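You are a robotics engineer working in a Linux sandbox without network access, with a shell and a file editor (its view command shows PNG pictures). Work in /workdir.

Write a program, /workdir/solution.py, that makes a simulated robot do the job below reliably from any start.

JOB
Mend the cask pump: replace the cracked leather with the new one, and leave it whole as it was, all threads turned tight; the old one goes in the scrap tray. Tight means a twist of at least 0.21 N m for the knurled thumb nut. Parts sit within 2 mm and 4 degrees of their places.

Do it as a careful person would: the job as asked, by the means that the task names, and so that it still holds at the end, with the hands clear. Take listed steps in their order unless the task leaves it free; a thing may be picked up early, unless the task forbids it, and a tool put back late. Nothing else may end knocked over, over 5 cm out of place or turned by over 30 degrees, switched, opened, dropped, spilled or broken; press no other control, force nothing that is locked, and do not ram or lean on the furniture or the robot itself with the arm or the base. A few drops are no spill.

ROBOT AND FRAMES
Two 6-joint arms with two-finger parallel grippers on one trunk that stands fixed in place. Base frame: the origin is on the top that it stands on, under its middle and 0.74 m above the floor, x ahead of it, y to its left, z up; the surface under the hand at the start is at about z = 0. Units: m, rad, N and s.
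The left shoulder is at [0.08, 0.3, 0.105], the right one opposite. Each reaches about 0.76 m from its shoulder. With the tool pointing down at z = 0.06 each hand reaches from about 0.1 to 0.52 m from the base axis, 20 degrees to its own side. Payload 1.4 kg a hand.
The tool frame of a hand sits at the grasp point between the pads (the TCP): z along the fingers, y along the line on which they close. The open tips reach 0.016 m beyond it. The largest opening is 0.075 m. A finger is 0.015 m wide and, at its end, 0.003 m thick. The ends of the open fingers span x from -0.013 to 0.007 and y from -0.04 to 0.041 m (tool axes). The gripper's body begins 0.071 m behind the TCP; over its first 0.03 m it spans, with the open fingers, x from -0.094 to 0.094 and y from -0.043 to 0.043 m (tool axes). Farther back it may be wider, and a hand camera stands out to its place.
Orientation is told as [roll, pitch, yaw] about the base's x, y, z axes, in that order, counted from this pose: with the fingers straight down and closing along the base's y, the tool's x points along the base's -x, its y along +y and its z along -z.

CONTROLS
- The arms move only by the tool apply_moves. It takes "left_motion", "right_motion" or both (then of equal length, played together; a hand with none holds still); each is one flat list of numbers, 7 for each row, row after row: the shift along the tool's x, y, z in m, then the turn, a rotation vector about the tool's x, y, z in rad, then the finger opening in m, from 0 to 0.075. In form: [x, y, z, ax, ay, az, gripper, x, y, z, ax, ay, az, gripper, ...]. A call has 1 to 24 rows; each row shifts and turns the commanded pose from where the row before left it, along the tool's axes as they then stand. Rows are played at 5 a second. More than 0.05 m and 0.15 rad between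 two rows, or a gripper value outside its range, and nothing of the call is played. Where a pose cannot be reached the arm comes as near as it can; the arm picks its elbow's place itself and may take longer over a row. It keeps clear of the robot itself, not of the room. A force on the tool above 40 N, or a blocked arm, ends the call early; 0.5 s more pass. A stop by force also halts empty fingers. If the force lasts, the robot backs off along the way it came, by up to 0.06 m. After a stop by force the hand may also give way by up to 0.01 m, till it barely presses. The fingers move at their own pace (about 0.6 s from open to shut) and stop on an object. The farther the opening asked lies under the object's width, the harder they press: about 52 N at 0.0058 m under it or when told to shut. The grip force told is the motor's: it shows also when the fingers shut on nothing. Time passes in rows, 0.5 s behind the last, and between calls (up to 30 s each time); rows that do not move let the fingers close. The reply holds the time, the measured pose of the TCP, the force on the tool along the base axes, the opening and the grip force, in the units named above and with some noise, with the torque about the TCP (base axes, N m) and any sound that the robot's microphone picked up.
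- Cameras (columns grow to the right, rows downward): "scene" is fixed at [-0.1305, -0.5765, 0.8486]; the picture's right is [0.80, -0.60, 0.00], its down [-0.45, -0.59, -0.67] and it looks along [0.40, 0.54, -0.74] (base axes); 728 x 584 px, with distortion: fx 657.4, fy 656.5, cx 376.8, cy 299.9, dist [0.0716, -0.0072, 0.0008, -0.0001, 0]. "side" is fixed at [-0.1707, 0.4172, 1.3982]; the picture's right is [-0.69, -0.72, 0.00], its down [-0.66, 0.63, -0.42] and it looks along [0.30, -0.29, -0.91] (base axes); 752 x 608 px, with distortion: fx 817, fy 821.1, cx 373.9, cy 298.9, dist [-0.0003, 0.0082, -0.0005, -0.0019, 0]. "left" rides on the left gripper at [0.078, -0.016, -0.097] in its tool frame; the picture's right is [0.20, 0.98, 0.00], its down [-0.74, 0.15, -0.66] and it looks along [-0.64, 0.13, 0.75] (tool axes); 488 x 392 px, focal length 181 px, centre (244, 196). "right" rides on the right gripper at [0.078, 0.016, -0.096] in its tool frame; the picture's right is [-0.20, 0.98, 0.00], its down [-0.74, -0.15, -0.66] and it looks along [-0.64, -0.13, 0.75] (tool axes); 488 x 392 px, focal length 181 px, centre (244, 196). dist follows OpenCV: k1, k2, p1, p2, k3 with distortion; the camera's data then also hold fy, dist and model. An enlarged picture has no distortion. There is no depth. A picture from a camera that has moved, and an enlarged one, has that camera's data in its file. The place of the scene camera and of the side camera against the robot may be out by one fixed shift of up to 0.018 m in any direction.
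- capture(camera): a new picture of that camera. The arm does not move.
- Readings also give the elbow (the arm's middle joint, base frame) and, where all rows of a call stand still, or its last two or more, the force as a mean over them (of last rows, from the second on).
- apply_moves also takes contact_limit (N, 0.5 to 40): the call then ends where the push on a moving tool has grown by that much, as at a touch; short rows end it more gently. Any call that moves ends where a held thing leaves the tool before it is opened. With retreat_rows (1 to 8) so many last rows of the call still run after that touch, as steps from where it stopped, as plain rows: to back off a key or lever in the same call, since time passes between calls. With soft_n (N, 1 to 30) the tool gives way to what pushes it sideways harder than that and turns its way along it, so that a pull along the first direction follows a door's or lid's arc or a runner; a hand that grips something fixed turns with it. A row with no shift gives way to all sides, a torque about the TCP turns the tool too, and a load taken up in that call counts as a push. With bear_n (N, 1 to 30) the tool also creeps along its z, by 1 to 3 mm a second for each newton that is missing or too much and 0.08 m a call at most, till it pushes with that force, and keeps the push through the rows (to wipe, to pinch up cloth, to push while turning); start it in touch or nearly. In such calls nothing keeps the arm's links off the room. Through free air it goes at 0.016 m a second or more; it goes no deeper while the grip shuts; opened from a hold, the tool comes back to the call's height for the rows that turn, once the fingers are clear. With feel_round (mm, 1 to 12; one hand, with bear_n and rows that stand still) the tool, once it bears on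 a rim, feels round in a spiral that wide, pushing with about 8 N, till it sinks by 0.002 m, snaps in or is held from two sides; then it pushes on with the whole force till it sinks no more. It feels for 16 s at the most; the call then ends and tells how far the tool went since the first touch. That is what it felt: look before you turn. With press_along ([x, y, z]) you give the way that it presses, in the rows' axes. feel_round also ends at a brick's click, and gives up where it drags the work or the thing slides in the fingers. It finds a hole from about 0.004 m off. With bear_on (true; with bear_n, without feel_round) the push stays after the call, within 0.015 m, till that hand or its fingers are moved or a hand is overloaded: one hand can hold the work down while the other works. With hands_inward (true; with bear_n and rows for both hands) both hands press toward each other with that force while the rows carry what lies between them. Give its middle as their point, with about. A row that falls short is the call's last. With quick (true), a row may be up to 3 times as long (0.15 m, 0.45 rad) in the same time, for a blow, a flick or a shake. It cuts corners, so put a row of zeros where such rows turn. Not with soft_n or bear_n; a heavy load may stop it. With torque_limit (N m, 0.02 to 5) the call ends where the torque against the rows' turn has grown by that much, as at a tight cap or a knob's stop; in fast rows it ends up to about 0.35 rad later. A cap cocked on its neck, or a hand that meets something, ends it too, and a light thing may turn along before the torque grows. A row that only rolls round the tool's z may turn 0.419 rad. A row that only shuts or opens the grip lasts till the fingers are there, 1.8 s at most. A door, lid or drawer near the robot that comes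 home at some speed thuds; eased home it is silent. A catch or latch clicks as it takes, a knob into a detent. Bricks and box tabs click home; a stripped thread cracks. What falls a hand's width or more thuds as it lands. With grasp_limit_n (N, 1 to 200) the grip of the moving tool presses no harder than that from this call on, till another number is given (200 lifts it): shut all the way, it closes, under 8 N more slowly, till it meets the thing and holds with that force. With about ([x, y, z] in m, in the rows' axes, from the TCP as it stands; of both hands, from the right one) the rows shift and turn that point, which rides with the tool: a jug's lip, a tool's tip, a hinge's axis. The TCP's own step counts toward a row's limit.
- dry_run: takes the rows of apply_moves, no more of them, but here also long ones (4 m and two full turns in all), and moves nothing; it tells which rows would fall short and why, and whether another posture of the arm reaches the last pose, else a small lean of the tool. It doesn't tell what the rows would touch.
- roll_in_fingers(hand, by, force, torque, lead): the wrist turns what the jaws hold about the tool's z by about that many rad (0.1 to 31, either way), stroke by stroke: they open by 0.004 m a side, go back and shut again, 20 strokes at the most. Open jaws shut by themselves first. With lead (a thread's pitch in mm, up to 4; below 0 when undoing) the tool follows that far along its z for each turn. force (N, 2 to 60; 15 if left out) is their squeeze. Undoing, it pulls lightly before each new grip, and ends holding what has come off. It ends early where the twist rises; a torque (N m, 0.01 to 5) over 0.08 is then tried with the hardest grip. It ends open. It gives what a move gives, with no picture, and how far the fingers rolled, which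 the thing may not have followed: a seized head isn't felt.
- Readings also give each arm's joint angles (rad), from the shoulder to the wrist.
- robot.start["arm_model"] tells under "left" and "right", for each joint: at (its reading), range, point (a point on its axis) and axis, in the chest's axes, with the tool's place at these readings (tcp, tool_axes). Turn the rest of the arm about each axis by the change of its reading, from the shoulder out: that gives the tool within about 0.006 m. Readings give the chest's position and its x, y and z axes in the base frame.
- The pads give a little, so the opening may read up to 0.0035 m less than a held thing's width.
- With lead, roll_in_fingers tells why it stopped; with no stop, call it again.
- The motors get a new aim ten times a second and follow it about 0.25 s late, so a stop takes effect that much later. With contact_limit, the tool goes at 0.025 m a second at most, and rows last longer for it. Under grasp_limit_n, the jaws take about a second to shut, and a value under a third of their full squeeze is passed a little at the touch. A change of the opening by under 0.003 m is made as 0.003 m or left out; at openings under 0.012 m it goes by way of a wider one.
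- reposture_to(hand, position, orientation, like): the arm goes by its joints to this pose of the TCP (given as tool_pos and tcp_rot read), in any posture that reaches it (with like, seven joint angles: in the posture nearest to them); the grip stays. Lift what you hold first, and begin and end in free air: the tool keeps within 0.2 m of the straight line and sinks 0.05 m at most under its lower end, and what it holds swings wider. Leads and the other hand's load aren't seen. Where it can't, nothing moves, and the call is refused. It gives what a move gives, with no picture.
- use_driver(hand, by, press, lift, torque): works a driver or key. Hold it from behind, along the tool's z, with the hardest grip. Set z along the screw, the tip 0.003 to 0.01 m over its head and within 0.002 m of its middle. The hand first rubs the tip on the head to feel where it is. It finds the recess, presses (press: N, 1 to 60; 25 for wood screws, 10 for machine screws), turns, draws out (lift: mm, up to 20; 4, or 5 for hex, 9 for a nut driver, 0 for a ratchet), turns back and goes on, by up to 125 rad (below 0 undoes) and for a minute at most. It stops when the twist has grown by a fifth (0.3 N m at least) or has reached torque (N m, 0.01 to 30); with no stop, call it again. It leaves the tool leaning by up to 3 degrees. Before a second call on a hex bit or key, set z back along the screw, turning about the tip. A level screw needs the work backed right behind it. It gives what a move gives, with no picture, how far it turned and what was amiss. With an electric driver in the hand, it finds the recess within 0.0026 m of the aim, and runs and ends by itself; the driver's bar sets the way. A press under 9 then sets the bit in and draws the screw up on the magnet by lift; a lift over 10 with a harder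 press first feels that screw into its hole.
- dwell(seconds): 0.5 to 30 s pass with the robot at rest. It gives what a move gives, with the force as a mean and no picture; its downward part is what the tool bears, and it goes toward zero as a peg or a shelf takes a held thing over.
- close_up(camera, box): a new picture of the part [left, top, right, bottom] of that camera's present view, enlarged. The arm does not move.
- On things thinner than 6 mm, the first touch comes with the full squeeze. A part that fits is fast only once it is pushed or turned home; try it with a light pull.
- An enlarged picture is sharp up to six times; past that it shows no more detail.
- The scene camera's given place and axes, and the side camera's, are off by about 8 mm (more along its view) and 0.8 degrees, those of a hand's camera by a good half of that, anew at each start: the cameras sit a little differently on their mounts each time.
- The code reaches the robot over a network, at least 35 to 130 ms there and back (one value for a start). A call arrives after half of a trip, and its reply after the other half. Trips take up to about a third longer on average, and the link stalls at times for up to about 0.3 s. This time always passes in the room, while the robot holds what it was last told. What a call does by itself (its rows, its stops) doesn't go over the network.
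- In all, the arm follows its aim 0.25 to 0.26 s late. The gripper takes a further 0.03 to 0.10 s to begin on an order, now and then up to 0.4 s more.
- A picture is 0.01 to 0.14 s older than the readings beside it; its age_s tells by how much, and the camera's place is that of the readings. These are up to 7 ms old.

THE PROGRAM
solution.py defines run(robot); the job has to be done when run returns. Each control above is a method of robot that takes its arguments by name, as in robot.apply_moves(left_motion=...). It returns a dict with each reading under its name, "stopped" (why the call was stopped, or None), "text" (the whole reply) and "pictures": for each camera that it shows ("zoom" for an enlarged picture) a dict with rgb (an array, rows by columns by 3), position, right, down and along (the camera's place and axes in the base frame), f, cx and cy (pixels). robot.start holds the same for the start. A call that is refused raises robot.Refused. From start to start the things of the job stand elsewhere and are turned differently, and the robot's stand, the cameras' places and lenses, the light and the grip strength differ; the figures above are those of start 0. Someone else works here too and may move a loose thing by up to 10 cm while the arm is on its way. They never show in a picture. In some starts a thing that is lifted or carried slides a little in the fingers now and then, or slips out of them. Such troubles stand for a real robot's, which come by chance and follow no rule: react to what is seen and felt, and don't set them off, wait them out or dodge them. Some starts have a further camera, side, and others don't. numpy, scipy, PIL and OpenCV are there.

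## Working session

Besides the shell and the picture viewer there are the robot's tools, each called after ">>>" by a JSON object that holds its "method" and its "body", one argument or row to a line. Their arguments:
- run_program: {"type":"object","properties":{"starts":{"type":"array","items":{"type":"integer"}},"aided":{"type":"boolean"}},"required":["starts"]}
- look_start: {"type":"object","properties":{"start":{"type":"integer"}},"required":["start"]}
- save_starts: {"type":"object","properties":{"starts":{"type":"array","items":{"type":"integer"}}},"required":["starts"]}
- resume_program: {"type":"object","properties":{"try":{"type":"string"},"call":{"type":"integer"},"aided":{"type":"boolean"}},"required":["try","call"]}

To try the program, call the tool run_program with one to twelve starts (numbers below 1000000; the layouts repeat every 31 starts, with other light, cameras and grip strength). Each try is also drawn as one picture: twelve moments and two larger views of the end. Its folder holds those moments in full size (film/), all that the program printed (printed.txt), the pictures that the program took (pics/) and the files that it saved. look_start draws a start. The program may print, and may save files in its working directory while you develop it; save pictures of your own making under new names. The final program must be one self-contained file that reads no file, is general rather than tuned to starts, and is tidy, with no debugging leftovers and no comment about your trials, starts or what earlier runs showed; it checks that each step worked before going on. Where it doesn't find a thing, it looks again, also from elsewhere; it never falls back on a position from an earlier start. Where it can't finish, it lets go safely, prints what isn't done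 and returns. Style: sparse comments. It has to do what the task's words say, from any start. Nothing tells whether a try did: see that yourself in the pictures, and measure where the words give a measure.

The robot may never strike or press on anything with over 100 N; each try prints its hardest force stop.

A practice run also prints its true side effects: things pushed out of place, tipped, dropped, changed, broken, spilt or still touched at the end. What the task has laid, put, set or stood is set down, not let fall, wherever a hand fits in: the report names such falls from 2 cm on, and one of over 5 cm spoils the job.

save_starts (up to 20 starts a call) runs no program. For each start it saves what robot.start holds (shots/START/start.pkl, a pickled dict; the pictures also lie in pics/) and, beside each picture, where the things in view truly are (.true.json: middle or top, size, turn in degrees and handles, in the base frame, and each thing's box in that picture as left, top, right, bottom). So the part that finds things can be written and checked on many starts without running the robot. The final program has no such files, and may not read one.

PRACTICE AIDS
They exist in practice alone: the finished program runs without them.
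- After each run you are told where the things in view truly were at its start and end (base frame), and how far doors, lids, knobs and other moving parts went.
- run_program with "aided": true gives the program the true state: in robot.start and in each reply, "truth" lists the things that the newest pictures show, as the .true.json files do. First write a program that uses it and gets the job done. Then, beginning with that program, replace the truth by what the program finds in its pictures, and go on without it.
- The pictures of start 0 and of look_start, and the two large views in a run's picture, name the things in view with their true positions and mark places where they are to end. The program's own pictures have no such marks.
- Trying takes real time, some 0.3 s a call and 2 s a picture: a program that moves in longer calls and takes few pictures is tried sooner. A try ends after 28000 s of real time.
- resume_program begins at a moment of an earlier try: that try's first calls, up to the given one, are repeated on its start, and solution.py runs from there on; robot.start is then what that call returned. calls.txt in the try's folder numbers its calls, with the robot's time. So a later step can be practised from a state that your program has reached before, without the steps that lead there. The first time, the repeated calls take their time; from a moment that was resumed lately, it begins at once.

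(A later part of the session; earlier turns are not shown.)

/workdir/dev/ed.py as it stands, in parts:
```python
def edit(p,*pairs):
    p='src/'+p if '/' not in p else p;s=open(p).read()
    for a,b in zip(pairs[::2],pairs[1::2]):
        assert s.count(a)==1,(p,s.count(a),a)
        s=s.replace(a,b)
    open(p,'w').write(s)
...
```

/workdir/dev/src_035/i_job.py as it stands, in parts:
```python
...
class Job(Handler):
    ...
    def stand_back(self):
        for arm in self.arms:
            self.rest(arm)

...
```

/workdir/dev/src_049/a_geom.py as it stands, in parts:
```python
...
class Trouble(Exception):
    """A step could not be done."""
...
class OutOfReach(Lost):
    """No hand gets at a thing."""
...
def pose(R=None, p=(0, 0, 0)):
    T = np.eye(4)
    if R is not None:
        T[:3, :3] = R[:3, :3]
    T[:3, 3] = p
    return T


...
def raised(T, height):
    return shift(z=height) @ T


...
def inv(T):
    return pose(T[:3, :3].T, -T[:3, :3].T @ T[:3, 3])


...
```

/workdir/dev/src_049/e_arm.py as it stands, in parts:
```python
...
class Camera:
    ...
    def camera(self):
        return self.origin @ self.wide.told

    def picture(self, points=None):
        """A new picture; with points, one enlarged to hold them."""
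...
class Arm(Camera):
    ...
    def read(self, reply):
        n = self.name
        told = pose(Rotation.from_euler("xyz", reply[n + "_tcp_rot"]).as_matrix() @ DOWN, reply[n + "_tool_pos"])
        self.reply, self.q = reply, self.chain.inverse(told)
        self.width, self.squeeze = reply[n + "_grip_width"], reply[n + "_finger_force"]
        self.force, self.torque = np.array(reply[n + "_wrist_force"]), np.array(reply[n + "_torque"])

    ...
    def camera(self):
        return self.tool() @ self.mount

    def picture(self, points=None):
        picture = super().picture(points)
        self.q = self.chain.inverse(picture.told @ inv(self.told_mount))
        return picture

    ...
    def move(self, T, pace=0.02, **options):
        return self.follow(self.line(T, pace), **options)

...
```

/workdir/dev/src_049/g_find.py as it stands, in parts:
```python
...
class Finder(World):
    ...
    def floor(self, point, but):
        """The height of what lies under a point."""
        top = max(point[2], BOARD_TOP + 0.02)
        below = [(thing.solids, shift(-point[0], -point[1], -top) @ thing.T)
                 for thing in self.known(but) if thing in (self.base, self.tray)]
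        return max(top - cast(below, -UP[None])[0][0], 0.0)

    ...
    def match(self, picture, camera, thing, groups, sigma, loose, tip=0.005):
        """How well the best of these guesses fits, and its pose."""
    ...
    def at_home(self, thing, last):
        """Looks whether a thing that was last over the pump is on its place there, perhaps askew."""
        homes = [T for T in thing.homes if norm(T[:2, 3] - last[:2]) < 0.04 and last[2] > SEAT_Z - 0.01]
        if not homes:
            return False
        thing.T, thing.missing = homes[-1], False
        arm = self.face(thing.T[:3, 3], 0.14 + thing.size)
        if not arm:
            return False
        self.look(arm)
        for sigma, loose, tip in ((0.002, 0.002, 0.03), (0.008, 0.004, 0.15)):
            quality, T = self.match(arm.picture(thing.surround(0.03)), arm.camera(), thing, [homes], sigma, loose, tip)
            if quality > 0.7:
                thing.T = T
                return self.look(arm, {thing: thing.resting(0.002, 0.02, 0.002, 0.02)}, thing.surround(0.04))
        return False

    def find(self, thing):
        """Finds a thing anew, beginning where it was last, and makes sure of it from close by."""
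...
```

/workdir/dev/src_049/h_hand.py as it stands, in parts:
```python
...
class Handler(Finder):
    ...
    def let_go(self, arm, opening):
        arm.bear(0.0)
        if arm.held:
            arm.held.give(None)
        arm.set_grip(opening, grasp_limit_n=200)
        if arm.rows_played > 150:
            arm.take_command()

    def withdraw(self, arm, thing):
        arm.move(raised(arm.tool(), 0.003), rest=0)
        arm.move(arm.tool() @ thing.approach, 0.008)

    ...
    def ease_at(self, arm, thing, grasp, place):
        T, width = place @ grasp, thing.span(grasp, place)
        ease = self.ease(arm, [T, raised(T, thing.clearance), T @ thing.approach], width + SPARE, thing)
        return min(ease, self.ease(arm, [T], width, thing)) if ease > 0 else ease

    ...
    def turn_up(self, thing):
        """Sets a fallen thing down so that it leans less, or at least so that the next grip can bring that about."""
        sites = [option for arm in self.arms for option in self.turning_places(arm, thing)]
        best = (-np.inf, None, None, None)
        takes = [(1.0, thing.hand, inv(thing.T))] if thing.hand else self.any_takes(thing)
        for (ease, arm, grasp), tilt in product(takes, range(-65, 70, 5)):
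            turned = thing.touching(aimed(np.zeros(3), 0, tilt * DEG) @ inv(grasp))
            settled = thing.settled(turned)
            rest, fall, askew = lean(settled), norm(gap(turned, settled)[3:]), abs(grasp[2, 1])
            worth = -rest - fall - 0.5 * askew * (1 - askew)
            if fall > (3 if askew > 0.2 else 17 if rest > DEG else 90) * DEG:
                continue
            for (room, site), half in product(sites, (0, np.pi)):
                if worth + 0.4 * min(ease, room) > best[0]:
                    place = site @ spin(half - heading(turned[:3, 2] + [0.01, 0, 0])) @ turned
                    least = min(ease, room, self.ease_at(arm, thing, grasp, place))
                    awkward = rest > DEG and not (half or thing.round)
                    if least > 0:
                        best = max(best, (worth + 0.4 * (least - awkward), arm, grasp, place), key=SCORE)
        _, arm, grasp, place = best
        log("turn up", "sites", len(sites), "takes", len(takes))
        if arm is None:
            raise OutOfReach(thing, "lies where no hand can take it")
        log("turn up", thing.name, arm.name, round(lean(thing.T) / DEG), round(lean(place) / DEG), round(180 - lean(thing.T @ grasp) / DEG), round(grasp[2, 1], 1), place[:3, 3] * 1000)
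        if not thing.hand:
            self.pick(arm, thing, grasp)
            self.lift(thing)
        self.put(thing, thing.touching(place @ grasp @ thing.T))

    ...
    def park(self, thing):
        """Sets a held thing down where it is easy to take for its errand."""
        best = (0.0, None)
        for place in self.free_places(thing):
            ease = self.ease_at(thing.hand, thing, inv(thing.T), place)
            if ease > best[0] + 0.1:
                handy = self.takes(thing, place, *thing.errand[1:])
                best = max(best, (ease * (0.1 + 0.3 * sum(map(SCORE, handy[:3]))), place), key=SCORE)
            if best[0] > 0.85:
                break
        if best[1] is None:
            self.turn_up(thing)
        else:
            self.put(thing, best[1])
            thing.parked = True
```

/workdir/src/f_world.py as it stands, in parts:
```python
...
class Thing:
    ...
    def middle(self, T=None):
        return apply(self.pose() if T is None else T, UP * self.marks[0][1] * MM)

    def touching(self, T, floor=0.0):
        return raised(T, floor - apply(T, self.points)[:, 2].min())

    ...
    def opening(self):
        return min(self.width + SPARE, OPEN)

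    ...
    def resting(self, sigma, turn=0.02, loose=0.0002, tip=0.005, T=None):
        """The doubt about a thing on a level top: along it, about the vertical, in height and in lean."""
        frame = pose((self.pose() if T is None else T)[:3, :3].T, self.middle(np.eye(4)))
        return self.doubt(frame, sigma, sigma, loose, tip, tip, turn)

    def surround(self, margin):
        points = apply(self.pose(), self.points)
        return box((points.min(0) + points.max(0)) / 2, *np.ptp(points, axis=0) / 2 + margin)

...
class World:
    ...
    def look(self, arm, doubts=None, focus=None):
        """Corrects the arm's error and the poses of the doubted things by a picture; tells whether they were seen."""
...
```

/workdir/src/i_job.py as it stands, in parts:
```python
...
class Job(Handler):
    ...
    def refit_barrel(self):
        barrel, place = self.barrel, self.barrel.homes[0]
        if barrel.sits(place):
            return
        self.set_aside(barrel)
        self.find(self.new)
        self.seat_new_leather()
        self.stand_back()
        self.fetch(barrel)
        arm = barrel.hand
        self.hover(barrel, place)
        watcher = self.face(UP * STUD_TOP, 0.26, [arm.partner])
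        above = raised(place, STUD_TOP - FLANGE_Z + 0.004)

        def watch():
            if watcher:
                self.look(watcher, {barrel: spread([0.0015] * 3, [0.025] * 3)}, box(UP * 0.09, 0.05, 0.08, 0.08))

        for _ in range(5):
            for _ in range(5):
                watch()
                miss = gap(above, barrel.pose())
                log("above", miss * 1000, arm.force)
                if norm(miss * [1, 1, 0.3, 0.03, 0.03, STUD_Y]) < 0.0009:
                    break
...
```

```bash
cd /workdir && cat src/e_arm.py
```

```text
# ---------------------------------------------------------------- cameras and arms

OPEN = 0.075
FRICTION = np.array([7.5, 4.2, 5.5, 12.5, 16.5, 14]) * 1e-3
FRICTION_BY_LOAD = np.array([2.4, 2.4, 2.4, 7, 7, 7]) * 1e-3
SAG = np.array([0, -2, -4, -1, 0, 0]) * 1e-3
GIVE = np.array([12.5, 12.5, 12.5, 100, 100, 100]) * 1e-3
LEVERS = np.array([0.3, 0.3, 0.3, 0.24, 0.17, 0.08])
MOUNT_DOUBT = spread(0.0025, 0.0025, 0.0055, [0.005] * 3)
LOCAL_DOUBT = spread([0.0009] * 3, [0.003] * 3)


class Camera:
    def __init__(self, robot, name):
        self.robot, self.name = robot, name
        self.wide = Picture(robot.start["pictures"][name])
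        self.origin, self.before = np.eye(4), None

    def camera(self):
        return self.origin @ self.wide.told

    def picture(self, points=None):
        """A new picture; with points, one enlarged to hold them."""
        if points is None:
            return Picture(self.robot.capture(camera=self.name)["pictures"][self.name])
        uv, size = self.wide.project(apply(inv(self.camera()), points)), self.wide.size
        half = np.clip((np.ptp(uv, axis=0) / size).max(), 1 / 6, 1) * size / 2
        middle = np.clip((uv.max(0) + uv.min(0)) / 2, half, size - half)
        part = np.round(np.r_[middle - half, middle + half]).astype(int).tolist()
        return Picture(self.robot.close_up(camera=self.name, box=part)["pictures"]["zoom"])


class Arm(Camera):
    """Poses are true ones in the pump's frame; `error` holds what pictures have told about the readings:
    a shift and turn of the foot, joint offsets, and a last small part that only holds near the newest picture."""

    def __init__(self, robot, name):
        super().__init__(robot, name)
        self.side = 1 if name == "left" else -1
        self.chain = Chain(self.side, robot.start["arm_model"][name]["point"][0])
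        self.read(robot.start)
        self.aim, self.command, self.grip = self.q.copy(), self.chain.forward(self.q), OPEN
        self.held, self.partner, self.payload, self.rows_played = None, None, 0.0, 0
        self.mount = self.told_mount = inv(self.chain.forward(self.q)) @ self.wide.told
        self.error, self.mount_quality = np.zeros(18), 0.6
        self.doubt = block_diag(spread([0.016] * 3, 0.004, 0.004, 0.015, 0.006, 0.009, 0.006, [0.04] * 3), LOCAL_DOUBT)
        self.seen_at, self.trim = self.q.copy(), np.zeros((2, 6))

    def read(self, reply):
        n = self.name
        told = pose(Rotation.from_euler("xyz", reply[n + "_tcp_rot"]).as_matrix() @ DOWN, reply[n + "_tool_pos"])
        self.reply, self.q = reply, self.chain.inverse(told)
        self.width, self.squeeze = reply[n + "_grip_width"], reply[n + "_finger_force"]
        self.force, self.torque = np.array(reply[n + "_wrist_force"]), np.array(reply[n + "_torque"])

    def foot(self):
        return apply(self.origin, self.chain.foot)

    def stand(self, error):
        return self.origin @ shift(*self.chain.foot) @ nudge(error[:6]) @ shift(*-self.chain.foot)

    def backlash(self, lag):
        return np.array([-0.0035 * np.tanh(3 * lag[0] / FRICTION[0]), 0, 0, 0, 0, 0])

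    def joints(self, error=None):
        error = self.error if error is None else error
        return self.q + self.backlash(self.aim - self.q) + error[6:12]

    def tool(self, error=None, joints=None):
        error = self.error if error is None else error
        joints = self.joints(error) if joints is None else joints
        return self.stand(error) @ self.chain.forward(joints) @ nudge(error[12:])

    def solve(self, T):
        return self.chain.inverse(inv(self.stand(self.error)) @ T @ inv(nudge(self.error[12:])))

    def balls(self, joints=None, width=None):
        """Balls (x, y, z, radius) that cover the hand, and others that cover the arm."""
        joints = self.joints() if joints is None else joints
        stalk = np.linspace((-16, -4 * self.side, -122, 10), (88, -18 * self.side, -108, 20), 8) * MM
        hand = np.vstack([hand_balls(width or max(self.width, self.grip)), stalk])
        hand[:, :3] = apply(self.tool(joints=joints), hand[:, :3])
        P = apply(self.stand(self.error), self.chain.frames(joints)[1])
        links = np.vstack([P[0] + UP * 0.02, P[0] + UP * 0.055, np.linspace(P[1], P[2], 7), np.linspace(P[2], P[3], 7)])
        return hand, np.c_[links, [0.036, 0.042] + [0.05] * 14]

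    def hand(self, T):
        return [(FINGERS[s], T @ shift(0, s * self.width / 2)) for s in SIGNS] + [(PALM, T)]

    def parts(self):
        _, P, axes = self.chain.frames(self.joints())
        ways = [(P[k + 1] - P[k]) / norm(P[k + 1] - P[k]) for k in (1, 2)]
        links = [(LINK, pose(np.c_[axes[1], np.cross(z, axes[1]), z], p)) for z, p in zip(ways, P[1:])]
        return self.hand(self.tool()) + [(solids, self.stand(self.error) @ T) for solids, T in (*links, (FOOT, shift(*P[0])))]

    def camera(self):
        return self.tool() @ self.mount

    def picture(self, points=None):
        picture = super().picture(points)
        self.q = self.chain.inverse(picture.told @ inv(self.told_mount))
        return picture

    def find_mount(self):
        """Finds how the camera sits from the fingers in its picture."""
        picture = self.picture(apply(self.tool(), [(0, -0.06, 0.03), (0, 0.06, 0.03), (0, 0.065, -0.05), (0, -0.065, -0.05)]))
        fit = Fit(picture, lambda x: self.hand(inv(self.told_mount @ nudge(x))), MOUNT_DOUBT, 2)
        found = min(fit.quality(0), fit.quality(1)), self.told_mount @ nudge(fit.x)
        log("mount", self.name, round(found[0], 2), fit.x * 1000)
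        self.mount_quality, self.mount = max((self.mount_quality, self.mount), found, key=SCORE)

    def take_command(self):
        """Sets the commanded pose to the one that is read, so that it is known."""
        T, q = self.chain.forward(self.q), self.q
        with suppress(self.robot.Refused):
            self.read(self.robot.reposture_to(hand=self.name, position=T[:3, 3].tolist(), like=np.insert(q, 2, 0).tolist(),
                                              orientation=Rotation.from_matrix(T[:3, :3] @ DOWN).as_euler("xyz").tolist()))
            self.command, self.aim, self.rows_played = T, q, 0

    def send(self, aims, **options):
        """Plays motor aims, one a row."""
        rows = []
        for aim in aims:
            aim = np.clip(aim, LOW + 0.005, HIGH - 0.005)
            for n in range(2, 99):
                poses = [self.chain.forward(q) for q in np.linspace(self.aim, aim, n)]
                steps = [gap(np.eye(4), inv(A) @ B) for A, B in zip(poses, poses[1:])]
                if all(norm(step[:3]) < 0.04 and norm(step[3:]) < 0.145 for step in steps):
                    break
            for T in poses[1:]:
                step = np.round(gap(np.eye(4), inv(self.command) @ T), 4)
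                self.command = self.command @ nudge(step)
                rows.append([*step, self.grip])
            self.aim = aim
        self.rows_played += len(rows)
        for first in range(0, len(rows), 24):
            options[self.name + "_motion"] = np.ravel(rows[first:first + 24]).tolist()
            try:
                self.read(self.robot.apply_moves(**options))
                self.partner.read(self.reply)
                stopped = self.reply["stopped"] or "out of reach" in self.reply["text"]
            except self.robot.Refused as refusal:
                stopped = refusal
            if stopped:
                log("STOP", self.name, stopped, [l for l in self.reply["text"].split("\n") if "out of reach" in l])
                self.command, self.aim = self.chain.forward(self.q), self.q
                self.take_command()
                self.partner.take_command()
                if self.held and "left the tool" in str(stopped):
                    self.lose()
                return False
        return True

    def lose(self):
        thing = self.held
        thing.give(None)
        self.payload, self.trim = 0.0, 0 * self.trim
        raise Lost(thing, "slipped out")

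    def drag(self, q, push=0.0):
        """How far friction holds each joint back, and how far weight pulls it off its aim."""
        own, load = self.chain.weights(q, self.payload - push)
        return [FRICTION + FRICTION_BY_LOAD * np.abs(own + load), SAG - GIVE * load] + self.trim

    @contextmanager
    def learning(self):
        """Learns the drag under the present load from a short move through free air."""
        before = self.q
        yield
        if self.payload:
            friction, sag = self.drag(self.q)
            lag, step = self.aim - self.q - sag, self.q - before
            way = np.where(np.abs(step) > 0.002, np.sign(step), np.sign(lag) * (np.abs(lag) > friction))
            miss = np.clip(lag - way * friction, -friction, friction)
            self.trim = self.trim + 0.45 * miss * [way, np.abs(way)]
            log("trim", way, miss * np.abs(way) * LEVERS * 1000)

    def aims(self, path, push=0.0):
        """Motor aims for true joint angles: ahead of each joint by what holds it back,
        and so that the fingertips bear down with `push` N."""
        aims, last = [], self.joints()
        friction, sag = self.drag(self.q)
        way = np.clip((self.aim - self.q - sag) / friction, -1, 1)
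        for joints in path:
            way = np.clip(way + (joints - last) * LEVERS / 0.0003, -1, 1)
            friction, sag = self.drag(joints, push)
            aims.append(joints - self.error[6:12] - self.backlash(way * friction) + way * friction + sag)
            last = joints
        return aims

    def follow(self, path, rest=1, push=0.0, **options):
        aims = self.aims(path, push)
        return self.send(aims + aims[-1:] * rest, **options)

    def allows(self, path):
        """Asks the robot whether it would follow a path without meeting itself."""
        aims = self.aims(path)
        poses = [self.command] + [self.chain.forward(aims[round(k)]) for k in np.linspace(0, len(aims) - 1, 24)]
        rows = [[*gap(np.eye(4), inv(A) @ B), self.grip] for A, B in zip(poses, poses[1:])]
        with suppress(self.robot.Refused):
            return "would meet" not in self.robot.dry_run(**{self.name + "_motion": np.ravel(rows).tolist()})["text"]
        return True

    def line(self, T, pace=0.02, start=None):
        start = self.tool() if start is None else start
        step = gap(start, T)
        n = int(max(norm(step[:3]) / pace, norm(step[3:]) / min(0.12, pace * 10))) + 1
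        return [self.solve(moved(start, step * (i + 1) / n)) for i in range(n)]

    def move(self, T, pace=0.02, **options):
        return self.follow(self.line(T, pace), **options)

    def settle(self, T, within=0.001, tries=6, point=np.eye(4)):
        """Corrects the aim until the tool stands at T, judged at a point that rides with it."""
        for _ in range(tries):
            miss = gap(self.tool() @ point, T @ point)
            if norm(miss[:3]) < within and norm(miss[3:]) < 20 * within:
                break
            friction, sag = self.drag(self.q)
            need, lag = self.solve(T) - self.joints(), self.aim - self.q - sag
            ahead = np.sign(need) * np.clip(lag * np.sign(need), 0.7 * friction, (1.7 + self.payload / 6) * friction)
            aim = np.where(np.abs(need) * LEVERS > 0.0003, self.q + need + ahead + sag, self.aim)
            with self.learning():
                self.send([aim + part * (self.aim - aim) for part in (0.4, 0.12, 0, 0)])
        return norm(gap(self.tool() @ point, T @ point)[:3])

    def bear(self, load):
        """Takes up a load (N), or hands it over, without moving."""
        aim = self.aim - self.drag(self.q)[1]
        self.payload, self.trim = load, 0 * self.trim
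        friction, sag = self.drag(self.q)
        aim = np.clip(aim, self.q - friction, self.q + friction) + sag
        if norm((aim - self.aim) * LEVERS) > 0.003:
            self.send(np.linspace(self.aim, aim, 5)[1:])

    def set_grip(self, width, **options):
        self.grip = width
        self.send([self.aim], **options)


def aimed(point, azimuth, tilt):
    """The tool at a point, leaning from straight down toward an azimuth."""
    return pose(rot(UP * azimuth) @ rot([0, -tilt, 0]) @ DOWN, point)
```

```bash
cd /workdir && cat src/f_world.py; cat dev/ed.py; cat dev/final.py
```

```text
# ---------------------------------------------------------------- the things and the room between them

AROUND = np.arange(-180, 180, 15) * DEG
STUDS = [shift(0, s * STUD_Y, NUT_Z) for s in SIGNS]
SPARE, BERTH = 14 * MM, 20 * MM
REST = np.array([-0.1, -0.7, 1.8, 1.2, np.pi / 2, 0])


class Thing:
    """`T` is its pose in the pump's frame or, while `hand` holds it, in that tool's.

    marks: colour, height on its axis and radius of the patches by which it is spotted
    rests: its lean, and the side that is down, in each way that it can lie (degrees)
    rights: the lean from which it falls upright (degrees)
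    holds: width, height on its axis and depth of the grip: when it stands, and when it has fallen
    homes: its places on the pump
    errand: the places where it has to go, and the arms and tilts that may bring it there
    proof: the share of its outline that a search has to find
    """
    marks, rests, holds, homes = [], [(0, 0)], [], []
    round = may_lean = False
    weight, squeeze, rights, yaws, proof, approach = 0.0, 200, 25, 12, 0.6, shift(z=-0.035)

    def __init__(self, name, solids, **traits):
        self.name, self.solids, self.T, self.hand = name, solids, None, None
        self.missing, self.parked, self.errand = False, False, None
        self.width = self.holds[0][0] if self.holds else 0.0
        self.points = np.vstack([solid.points[::3] for solid in solids])
        self.size = np.ptp(self.points, axis=0).max()
        vars(self).update(traits)

    def pose(self):
        return self.T if self.hand is None else self.hand.tool() @ self.T

    def shape(self):
        return self.solids

    def upright(self):
        return lean(self.pose()) < 25 * DEG

    def over_pump(self):
        return self.pose()[2, 3] > SEAT_Z - 0.01

    def sits(self, place, within=0.0018):
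        return self.hand is None and norm(gap(place, self.T)[:3]) < within and lean(self.T) < 20 * within

    def middle(self, T=None):
        return apply(self.pose() if T is None else T, UP * self.marks[0][1] * MM)

    def touching(self, T, floor=0.0):
        return raised(T, floor - apply(T, self.points)[:, 2].min())

    def settled(self, T, floor=0.0):
        """How it comes to rest when it is let go at T."""
        ups = [T[:3, :3] @ rot(UP * (heading(-T[2]) if self.round else side * DEG)) @ rot([0, -angle * DEG, 0]) @ UP
               for angle, side in self.rests if (angle == 0) == (lean(T) < self.rights * DEG)]
        up, middle = max(ups, key=UP.dot, default=UP), self.middle(T)
        axis = np.cross(up, UP)
        turn = axis * np.arctan2(norm(axis), up[2]) / (norm(axis) + 1e-12)
        return self.touching(pose(rot(turn), middle) @ shift(*-middle) @ T, floor)

    def faint(self, T):
        """Steel that stands at right angles to the table mirrors it."""
        return -1 if T[2, 3] > SEAT_Z else LOOKS.index("steel" if abs(T[2, 2]) > 0.7 else "steel face")

    def opening(self):
        return min(self.width + SPARE, OPEN)

    def grasp(self, azimuth, tilt, T=np.eye(4)):
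        """The tool's pose in the thing's frame, for the thing at T; None where the hand doesn't fit it."""
        _, height, depth = self.holds[lean(T) > 25 * DEG]
        point = apply(T, UP * height)
        tool = aimed(point - UP * min(depth, 0.85 * (point - apply(T, self.points))[:, 2].max()), azimuth, tilt)
        across, axis = tool[:3, 1], T[:3, 2]
        if abs(across @ axis) < 0.2 or lean(T) < 25 * DEG:
            tool = moved(tool, np.r_[0, 0, 0, np.cross(axis, across) * (across @ axis)])
        grasp = inv(T) @ tool @ shift(-0.0057 * np.clip(tilt / (38 * DEG), -1, 1), 0, -0.0125)
        width = self.span(grasp, T) + SPARE
        return grasp if width < OPEN and distance(hand_balls(width), self.solids, inv(grasp), 0.01) > 0 else None

    def span(self, grasp, T):
        return np.ptp(self.points @ grasp[:3, 1]) if abs(grasp[2, 1]) > 0.2 else self.holds[lean(T) > 25 * DEG][0]

    @staticmethod
    def doubt(frame, *sigmas):
        J = np.array([gap(np.eye(4), frame @ nudge(x) @ inv(frame)) for x in np.eye(6) * 1e-6]).T / 1e-6
        return J @ spread(*sigmas) @ J.T

    def play(self, sigma):
        """The doubt about a held thing: it slides along the pads, and swings and rolls between them."""
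        return self.doubt(inv(self.T) @ shift(0.003, 0, 0.009), sigma, 0.0005, sigma,
                          0.006 + 4 * sigma, 40 * sigma, 0.006 + 4 * sigma) + spread([0] * 5, 15 * sigma)

    def resting(self, sigma, turn=0.02, loose=0.0002, tip=0.005, T=None):
        """The doubt about a thing on a level top: along it, about the vertical, in height and in lean."""
        frame = pose((self.pose() if T is None else T)[:3, :3].T, self.middle(np.eye(4)))
        return self.doubt(frame, sigma, sigma, loose, tip, tip, turn)

    def surround(self, margin):
        points = apply(self.pose(), self.points)
        return box((points.min(0) + points.max(0)) / 2, *np.ptp(points, axis=0) / 2 + margin)

    def give(self, hand):
        self.T = self.pose() if hand is None else inv(hand.tool()) @ self.pose()
        if self.hand:
            self.hand.held = None
        if hand:
            hand.held = self
        self.hand, self.parked = hand, False


class Nut(Thing):
    marks, rests = [("steel", 12, 13)], [(0, 0), (180, 0), (90, 0), (46, 0)]
    holds = [(0.027, 0.011, 0.009), (0.027, 0.011, 0.012)]
    homes = [raised(stud, z * MM) for stud in STUDS for z in (2, 7)]
    round, tilts, clearance, proof = True, np.array([42, 30, 18]) * DEG, 0.014, 0.64


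class Leather(Thing):
    rests, holds = [(0, 0), (180, 0)], [(0.021, 0.0135, 0.005), (0.058, 0.0025, 0.006)]
    homes, squeeze, rights, may_lean = [shift(z=SEAT_Z)], 20, 88, True
    round, tilts, clearance = True, np.array([30, 20, 40]) * DEG, 0.032

    def shape(self):
        """It is narrower between the jaws."""
        if self.hand is None:
            return self.solids
        across = self.T[1, :3]
        squash = np.eye(3) - np.outer(across, across) * np.clip(0.73 * (1 - (self.hand.width + MM) / self.width), 0, 0.12)
        return [Solid(solid.points @ squash / MM, LOOKS[solid.look]) for solid in self.solids]


class Barrel(Thing):
    marks = [("brass", 60, 30)]
    rests = [(0, 0), (91, 0), *((a, s * b) for a, b in ((91, 19), (63, 161), (106, 128), (115, 90)) for s in SIGNS)]
    holds = [(0.054, 0.105, 0.016), (0.048, 0.058, 0.01)]
    homes, weight, rights, may_lean = [shift(z=FLANGE_Z), shift(z=STUD_TOP - 0.004)], 5.8, 18, True
    tilts, clearance, approach = np.array([55, 45, 65]) * DEG, 0.035, shift(z=-0.052)


def distance(balls, solids, T, enough):
    P = apply(inv(T), balls[:, :3])
    for solid in solids:
        near = np.linalg.norm(P - solid.middle, axis=1) - balls[:, 3] < solid.radius + enough
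        if near.any():
            enough = min(enough, ((P[near] @ solid.planes[:, :3].T + solid.planes[:, 3]).max(1) - balls[near, 3]).min())
    return enough


def between(A, B):
    return (cdist(A[:, :3], B[:, :3]) - A[:, 3:] - B[:, 3]).min()


class World:
    def __init__(self, robot):
        self.arms = left, right = [Arm(robot, name) for name in ("left", "right")]
        left.partner, right.partner = right, left
        self.cameras = [Camera(robot, name) for name in ("side", "scene") if name in robot.start["pictures"]]
        self.base, self.mast = Thing("pump's foot", BASE), Thing("mast", MAST, T=np.eye(4))
        self.barrel, self.nuts = Barrel("barrel", BARREL), [Nut("nut", NUT) for _ in STUDS]
        self.old = Leather("cracked leather", LEATHERS["cracked"], marks=[("cracked", 5, 27)])
        self.new = Leather("new leather", LEATHERS["leather"], marks=[("leather", 5, 27)])
        self.tray = Thing("tray", TRAY, marks=[("tray", 12, 55)])
        self.leaflet = Thing("leaflet", LEAFLET)
        self.mishaps, self.berth, self.rng = 0, BERTH, np.random.default_rng(0)
        self.things = [self.base, self.barrel, *self.nuts, self.old, self.new, self.tray, self.leaflet, self.mast]

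    def known(self, *but):
        return [thing for thing in self.things if thing.T is not None and not thing.missing and thing not in but]

    def whim(self):
        """A factor that mixes up the choices once the same step has gone wrong more than once."""
        return 1 - self.rng.uniform() * np.clip(0.15 * (self.mishaps - 1), 0, 0.9)

    def room(self, arm, joints, width=None, ignore=None, enough=0.04, partner=None):
        """The least distance from an arm, and from what it holds, to everything else."""
        hand, links = arm.balls(joints, width)
        if arm.held and arm.held is not ignore:
            points = apply(arm.tool(joints=joints) @ arm.held.T, arm.held.points)
            hand = np.vstack([hand, np.c_[points, np.zeros(len(points))]])
        hand[:, 2] = np.maximum(hand[:, 2], min(hand[:, 2].min(), BOARD_TOP + 0.003) + 0.004)  # the tips may touch a floor
        balls = np.vstack([hand, links[5:]])
        own = between(hand, links[:5]) - 0.003
        other = between(balls, np.vstack(arm.partner.balls(partner))) - max(self.berth, 0)
        least = min(enough, (hand[:, 2] - hand[:, 3]).min(), 4 * own, other)
        for thing in self.known(ignore, arm.held):
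            extra = {self.leaflet: self.berth, self.mast: max(self.berth, 0)}.get(thing, 0.0)
            least = distance(balls, thing.solids, thing.pose(), least + extra) - extra
        return least

    def ease(self, arm, poses, width=None, ignore=None, enough=0.005, partner=REST):
        """From 0 to 1, how freely an arm takes all these poses with the other at rest; below 0 it can't."""
        joints = [arm.solve(T) for T in poses]
        reach = min((joint_room(q - arm.error[6:12]) - 0.06) / 0.4 for q in joints)
        if reach <= 0:
            return -1.0
        room = min(self.room(arm, q, width, ignore, enough, partner) for q in joints) / enough
        return min(reach, 1.0) * room if room > 0 else -1.0

    def routes(self, arm, goal):
        start = arm.joints()
        ends = [(q, self.room(arm, q) - 0.003) for q in (start, goal)]
        rng = self.rng

        def leg(a, b):
            path = np.linspace(a, b, int(norm((b - a) * LEVERS) / 0.012) + 2)[1:]
            for q in path[rng.permutation(len(path))]:
                need = min(wish, *(room + wish * 6 * norm((q - end) * LEVERS) for end, room in ends))
                if self.room(arm, q) < need:
                    return None
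            return list(path)

        for wish in (0.025, 0.012, 0.004):
            path = leg(start, goal)
            if path:
                yield path
            reached = ([(start, [])], [(goal, [])])
            for k in range(240):
                wide = 0.1 + k / 300
                via = start + (goal - start) * rng.uniform() + wide * (rng.normal(size=6) * 0.6 + [0, -0.7, 0, 0, 0, 0])
                if joint_room(via) < 0.1:
                    continue
                for side in (0, 1):
                    path = leg(reached[side][0][0], via)
                    if path:
                        reached[side].append((via, path))
                        far, rest = min(reached[1 - side], key=lambda r: norm((r[0] - via) * LEVERS))
                        link = leg(via, far)
                        if link:
                            whole = [reached[side][0][0], *path, *link, *rest[::-1], reached[1 - side][0][0]]
                            yield whole[::-1] if side else whole

    def travel(self, arm, T):
        path = next(filter(arm.allows, islice(self.routes(arm, arm.solve(T)), 8)), None)
        if path is None:
            raise Trouble(f"there is no free way for the {arm.name} arm")
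        if not arm.follow(path[:2] + path[2:-2:2] + path[-2:]):
            raise Trouble(f"the {arm.name} arm was stopped on its way")

    def rest(self, arm):
        if norm(arm.joints() - REST) > 0.15:
            self.travel(arm, arm.tool(joints=REST))

    def stand_back(self):
        for arm in self.arms:
            self.rest(arm)

    def sights(self, arm, point, reach, room, tilts=(40, 25, 55, 10)):
        """Poses from which the hand's camera looks past the fingers at a point, the best first."""
        options, ways = [], ((0, -0.4), (0, -0.7), (0.5, -0.5), (-0.5, -0.5))
        for (right, down), scale in (*product(ways, (1, 0.82)), *product(ways, (0.7, 0.6))):
            sight = shift(*-apply(arm.mount, np.array([right, down, 1]) * reach * scale / norm([right, down, 1])))
            for T in (aimed(point, azimuth, tilt * DEG) @ sight for tilt in tilts for azimuth in AROUND):
                ease = self.ease(arm, [T], enough=room, partner=None if arm.partner.held else REST)
                if ease > 0.3:
                    options.append((ease * scale * self.whim() / norm([right, down, 1]), T))
            if len(options) > 8:
                break
        return [T for _, T in sorted(options, key=SCORE, reverse=True)]

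    def look(self, arm, doubts=None, focus=None):
        """Corrects the arm's error and the poses of the doubted things by a picture; tells whether they were seen."""
        doubts = doubts or {}
        picture = arm.picture(focus)
        kept = 0.9 * np.exp(-norm((arm.q - arm.seen_at) * LEVERS) / 0.03)
        fade = np.r_[np.ones(12), [kept] * 6]
        arm.error, arm.doubt, arm.seen_at = arm.error * fade, arm.doubt * np.outer(fade, fade), arm.q
        arm.doubt[12:, 12:] += LOCAL_DOUBT * (1 - kept ** 2)
        things = [self.base, *doubts, *self.known(self.base, self.leaflet, *doubts)]
        parts = [(thing.shape(), thing.T if thing is arm.held else thing.pose()) for thing in things]
        hand, partner = arm.hand(inv(arm.mount)), arm.partner.parts()

        def build(x):
            view = inv(arm.tool(arm.error + x[:18]) @ arm.mount)
            return [(solids, (inv(arm.mount) if thing is arm.held else view) @ (T @ nudge(x[12 + 6 * k:]) if thing in doubts else T))
                    for k, (thing, (solids, T)) in enumerate(zip(things, parts))] + [(s, view @ T) for s, T in partner] + hand

        prior = block_diag(arm.doubt, *doubts.values())
        fit = Fit(picture, build, prior, 1 + len(doubts))
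        if fit.worst() < 0.7:
            fit = max(fit, Fit(picture, build, prior, 1 + len(doubts), rough=False), key=lambda fit: fit.hits.sum())
        if fit.worst() < 0.7:
            prior += 10 * block_diag(np.zeros((12, 12)), 2 * LOCAL_DOUBT, *doubts.values())
            wider = Fit(picture, build, prior, 1 + len(doubts))
            if wider.worst() > max(fit.worst() + 0.1, 0.68) and wider.hits.sum() > fit.hits.sum():
                fit = wider
        shares = [fit.quality(k + 1, faint=thing.faint(thing.pose())) for k, thing in enumerate(doubts)]
        seen = min(shares) > 0.55 if doubts else fit.quality() > 0.5
        log_look(arm, fit, doubts, seen)
        if seen:
            arm.error, arm.doubt = arm.error + fit.x[:18], fit.cov[:18, :18]
            for k, thing in enumerate(doubts):
                thing.T = thing.T @ nudge(fit.x[18 + 6 * k:])
        return seen
def edit(p,*pairs):
    p='src/'+p if '/' not in p else p;s=open(p).read()
    for a,b in zip(pairs[::2],pairs[1::2]):
        assert s.count(a)==1,(p,s.count(a),a)
        s=s.replace(a,b)
    open(p,'w').write(s)
def span(p,a,b,new):
    p='src/'+p if '/' not in p else p;s=open(p).read();i=s.index(a);j=s.index(b,i) if b else len(s)
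    open(p,'w').write(s[:i]+new+s[j:])
import glob,re
s=''.join(open(f).read() for f in sorted(glob.glob('src/[a-z]_*.py')))
s=''.join(l for l in s.splitlines(True) if not re.match(r'\s*log(_\w+)?\(',l))
open('solution.py','w').write(s);compile(s,'solution.py','exec');print(len(s.splitlines()),'lines')
```

```bash
cd /workdir && cat > /tmp/e1.py <<'EOF'
exec(open('dev/ed.py').read())
edit('g_find.py',
'''        self.look(arm)
        for sigma, loose, tip in ((0.002, 0.002, 0.03), (0.008, 0.004, 0.15)):
            quality, T = self.match(arm.picture(thing.surround(0.03)), arm.camera(), thing, [homes], sigma, loose, tip)
            if quality > 0.7:
                thing.T = T
                return self.look(arm, {thing: thing.resting(0.002, 0.02, 0.002, 0.02)}, thing.surround(0.04))
        return False
''',
'''        self.look(arm)
        best = 0.0
        for sigma, loose, tip in ((0.002, 0.002, 0.03), (0.008, 0.004, 0.15)):
            if best < 0.7:
                quality, T = self.match(arm.picture(thing.surround(0.03)), arm.camera(), thing, [homes], sigma, loose, tip)
                if quality > best + 0.05:
                    best, thing.T = quality, T
        return best > thing.proof and self.look(arm, {thing: thing.resting(0.002, 0.02, 0.002, 0.02)}, thing.surround(0.04))
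''')
edit('h_hand.py',
'''        if arm is None:
            raise OutOfReach(thing, "lies where no hand can take it")
        log("turn up", thing.name''',
'''        if arm is None and thing.hand:
            raise Trouble(f"there is no place to set the {thing.name} down")
        if arm is None:
            raise OutOfReach(thing, "lies where no hand can take it")
        log("turn up", thing.name''',
'''ease = self.ease_at(thing.hand, thing, inv(thing.T), place)
            if ease > best[0] + 0.1:''',
'''ease = self.ease_at(thing.hand, thing, inv(thing.T), raised(place, 0.005))
            if ease > best[0] + 0.1:''')
edit('i_job.py',
'''                self.stand_back()
                return

    def steps''',
'''                self.stand_back()
                return
        for arm, thing in [(arm, arm.held) for arm in self.arms if arm.held]:
            with suppress(Trouble):
                below = thing.touching(thing.pose(), self.floor(thing.middle(), thing))
                arm.move(below @ inv(thing.T), 0.003, contact_limit=15)
                self.let_go(arm, thing.opening())
                self.withdraw(arm, thing)

    def steps''')
EOF
python /tmp/e1.py && grep -n "class Trouble" -A 16 src/a_geom.py; grep -n "def at_home" -A 22 src/g_find.py
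```

```text
21:class Trouble(Exception):
22-    """A step could not be done."""
23-
24-
25-class Lost(Trouble):
26-    """A thing isn't where it was thought to be."""
27-
28-    def __init__(self, thing, what):
29-        super().__init__(f"the {thing.name} {what}")
30-        self.thing = thing
31-
32-
33-class OutOfReach(Lost):
34-    """No hand gets at a thing."""
35-
36-
37-# ---------------------------------------------------------------- poses
192:    def at_home(self, thing, last):
193-        """Looks whether a thing that was last over the pump is on its place there, perhaps askew."""
194-        homes = [T for T in thing.homes if norm(T[:2, 3] - last[:2]) < 0.04 and last[2] > SEAT_Z - 0.01]
195-        if not homes:
196-            return False
197-        thing.T, thing.missing = homes[-1], False
198-        arm = self.face(thing.T[:3, 3], 0.14 + thing.size)
199-        if not arm:
200-            return False
201-        self.look(arm)
202-        best = 0.0
203-        for sigma, loose, tip in ((0.002, 0.002, 0.03), (0.008, 0.004, 0.15)):
204-            if best < 0.7:
205-                quality, T = self.match(arm.picture(thing.surround(0.03)), arm.camera(), thing, [homes], sigma, loose, tip)
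206-                if quality > best + 0.05:
207-                    best, thing.T = quality, T
208-        return best > thing.proof and self.look(arm, {thing: thing.resting(0.002, 0.02, 0.002, 0.02)}, thing.surround(0.04))
209-
210-    def find(self, thing):
211-        """Finds a thing anew, beginning where it was last, and makes sure of it from close by."""
212-        last = thing.T[:3, 3]
213-        if self.at_home(thing, last):
214-            return
```

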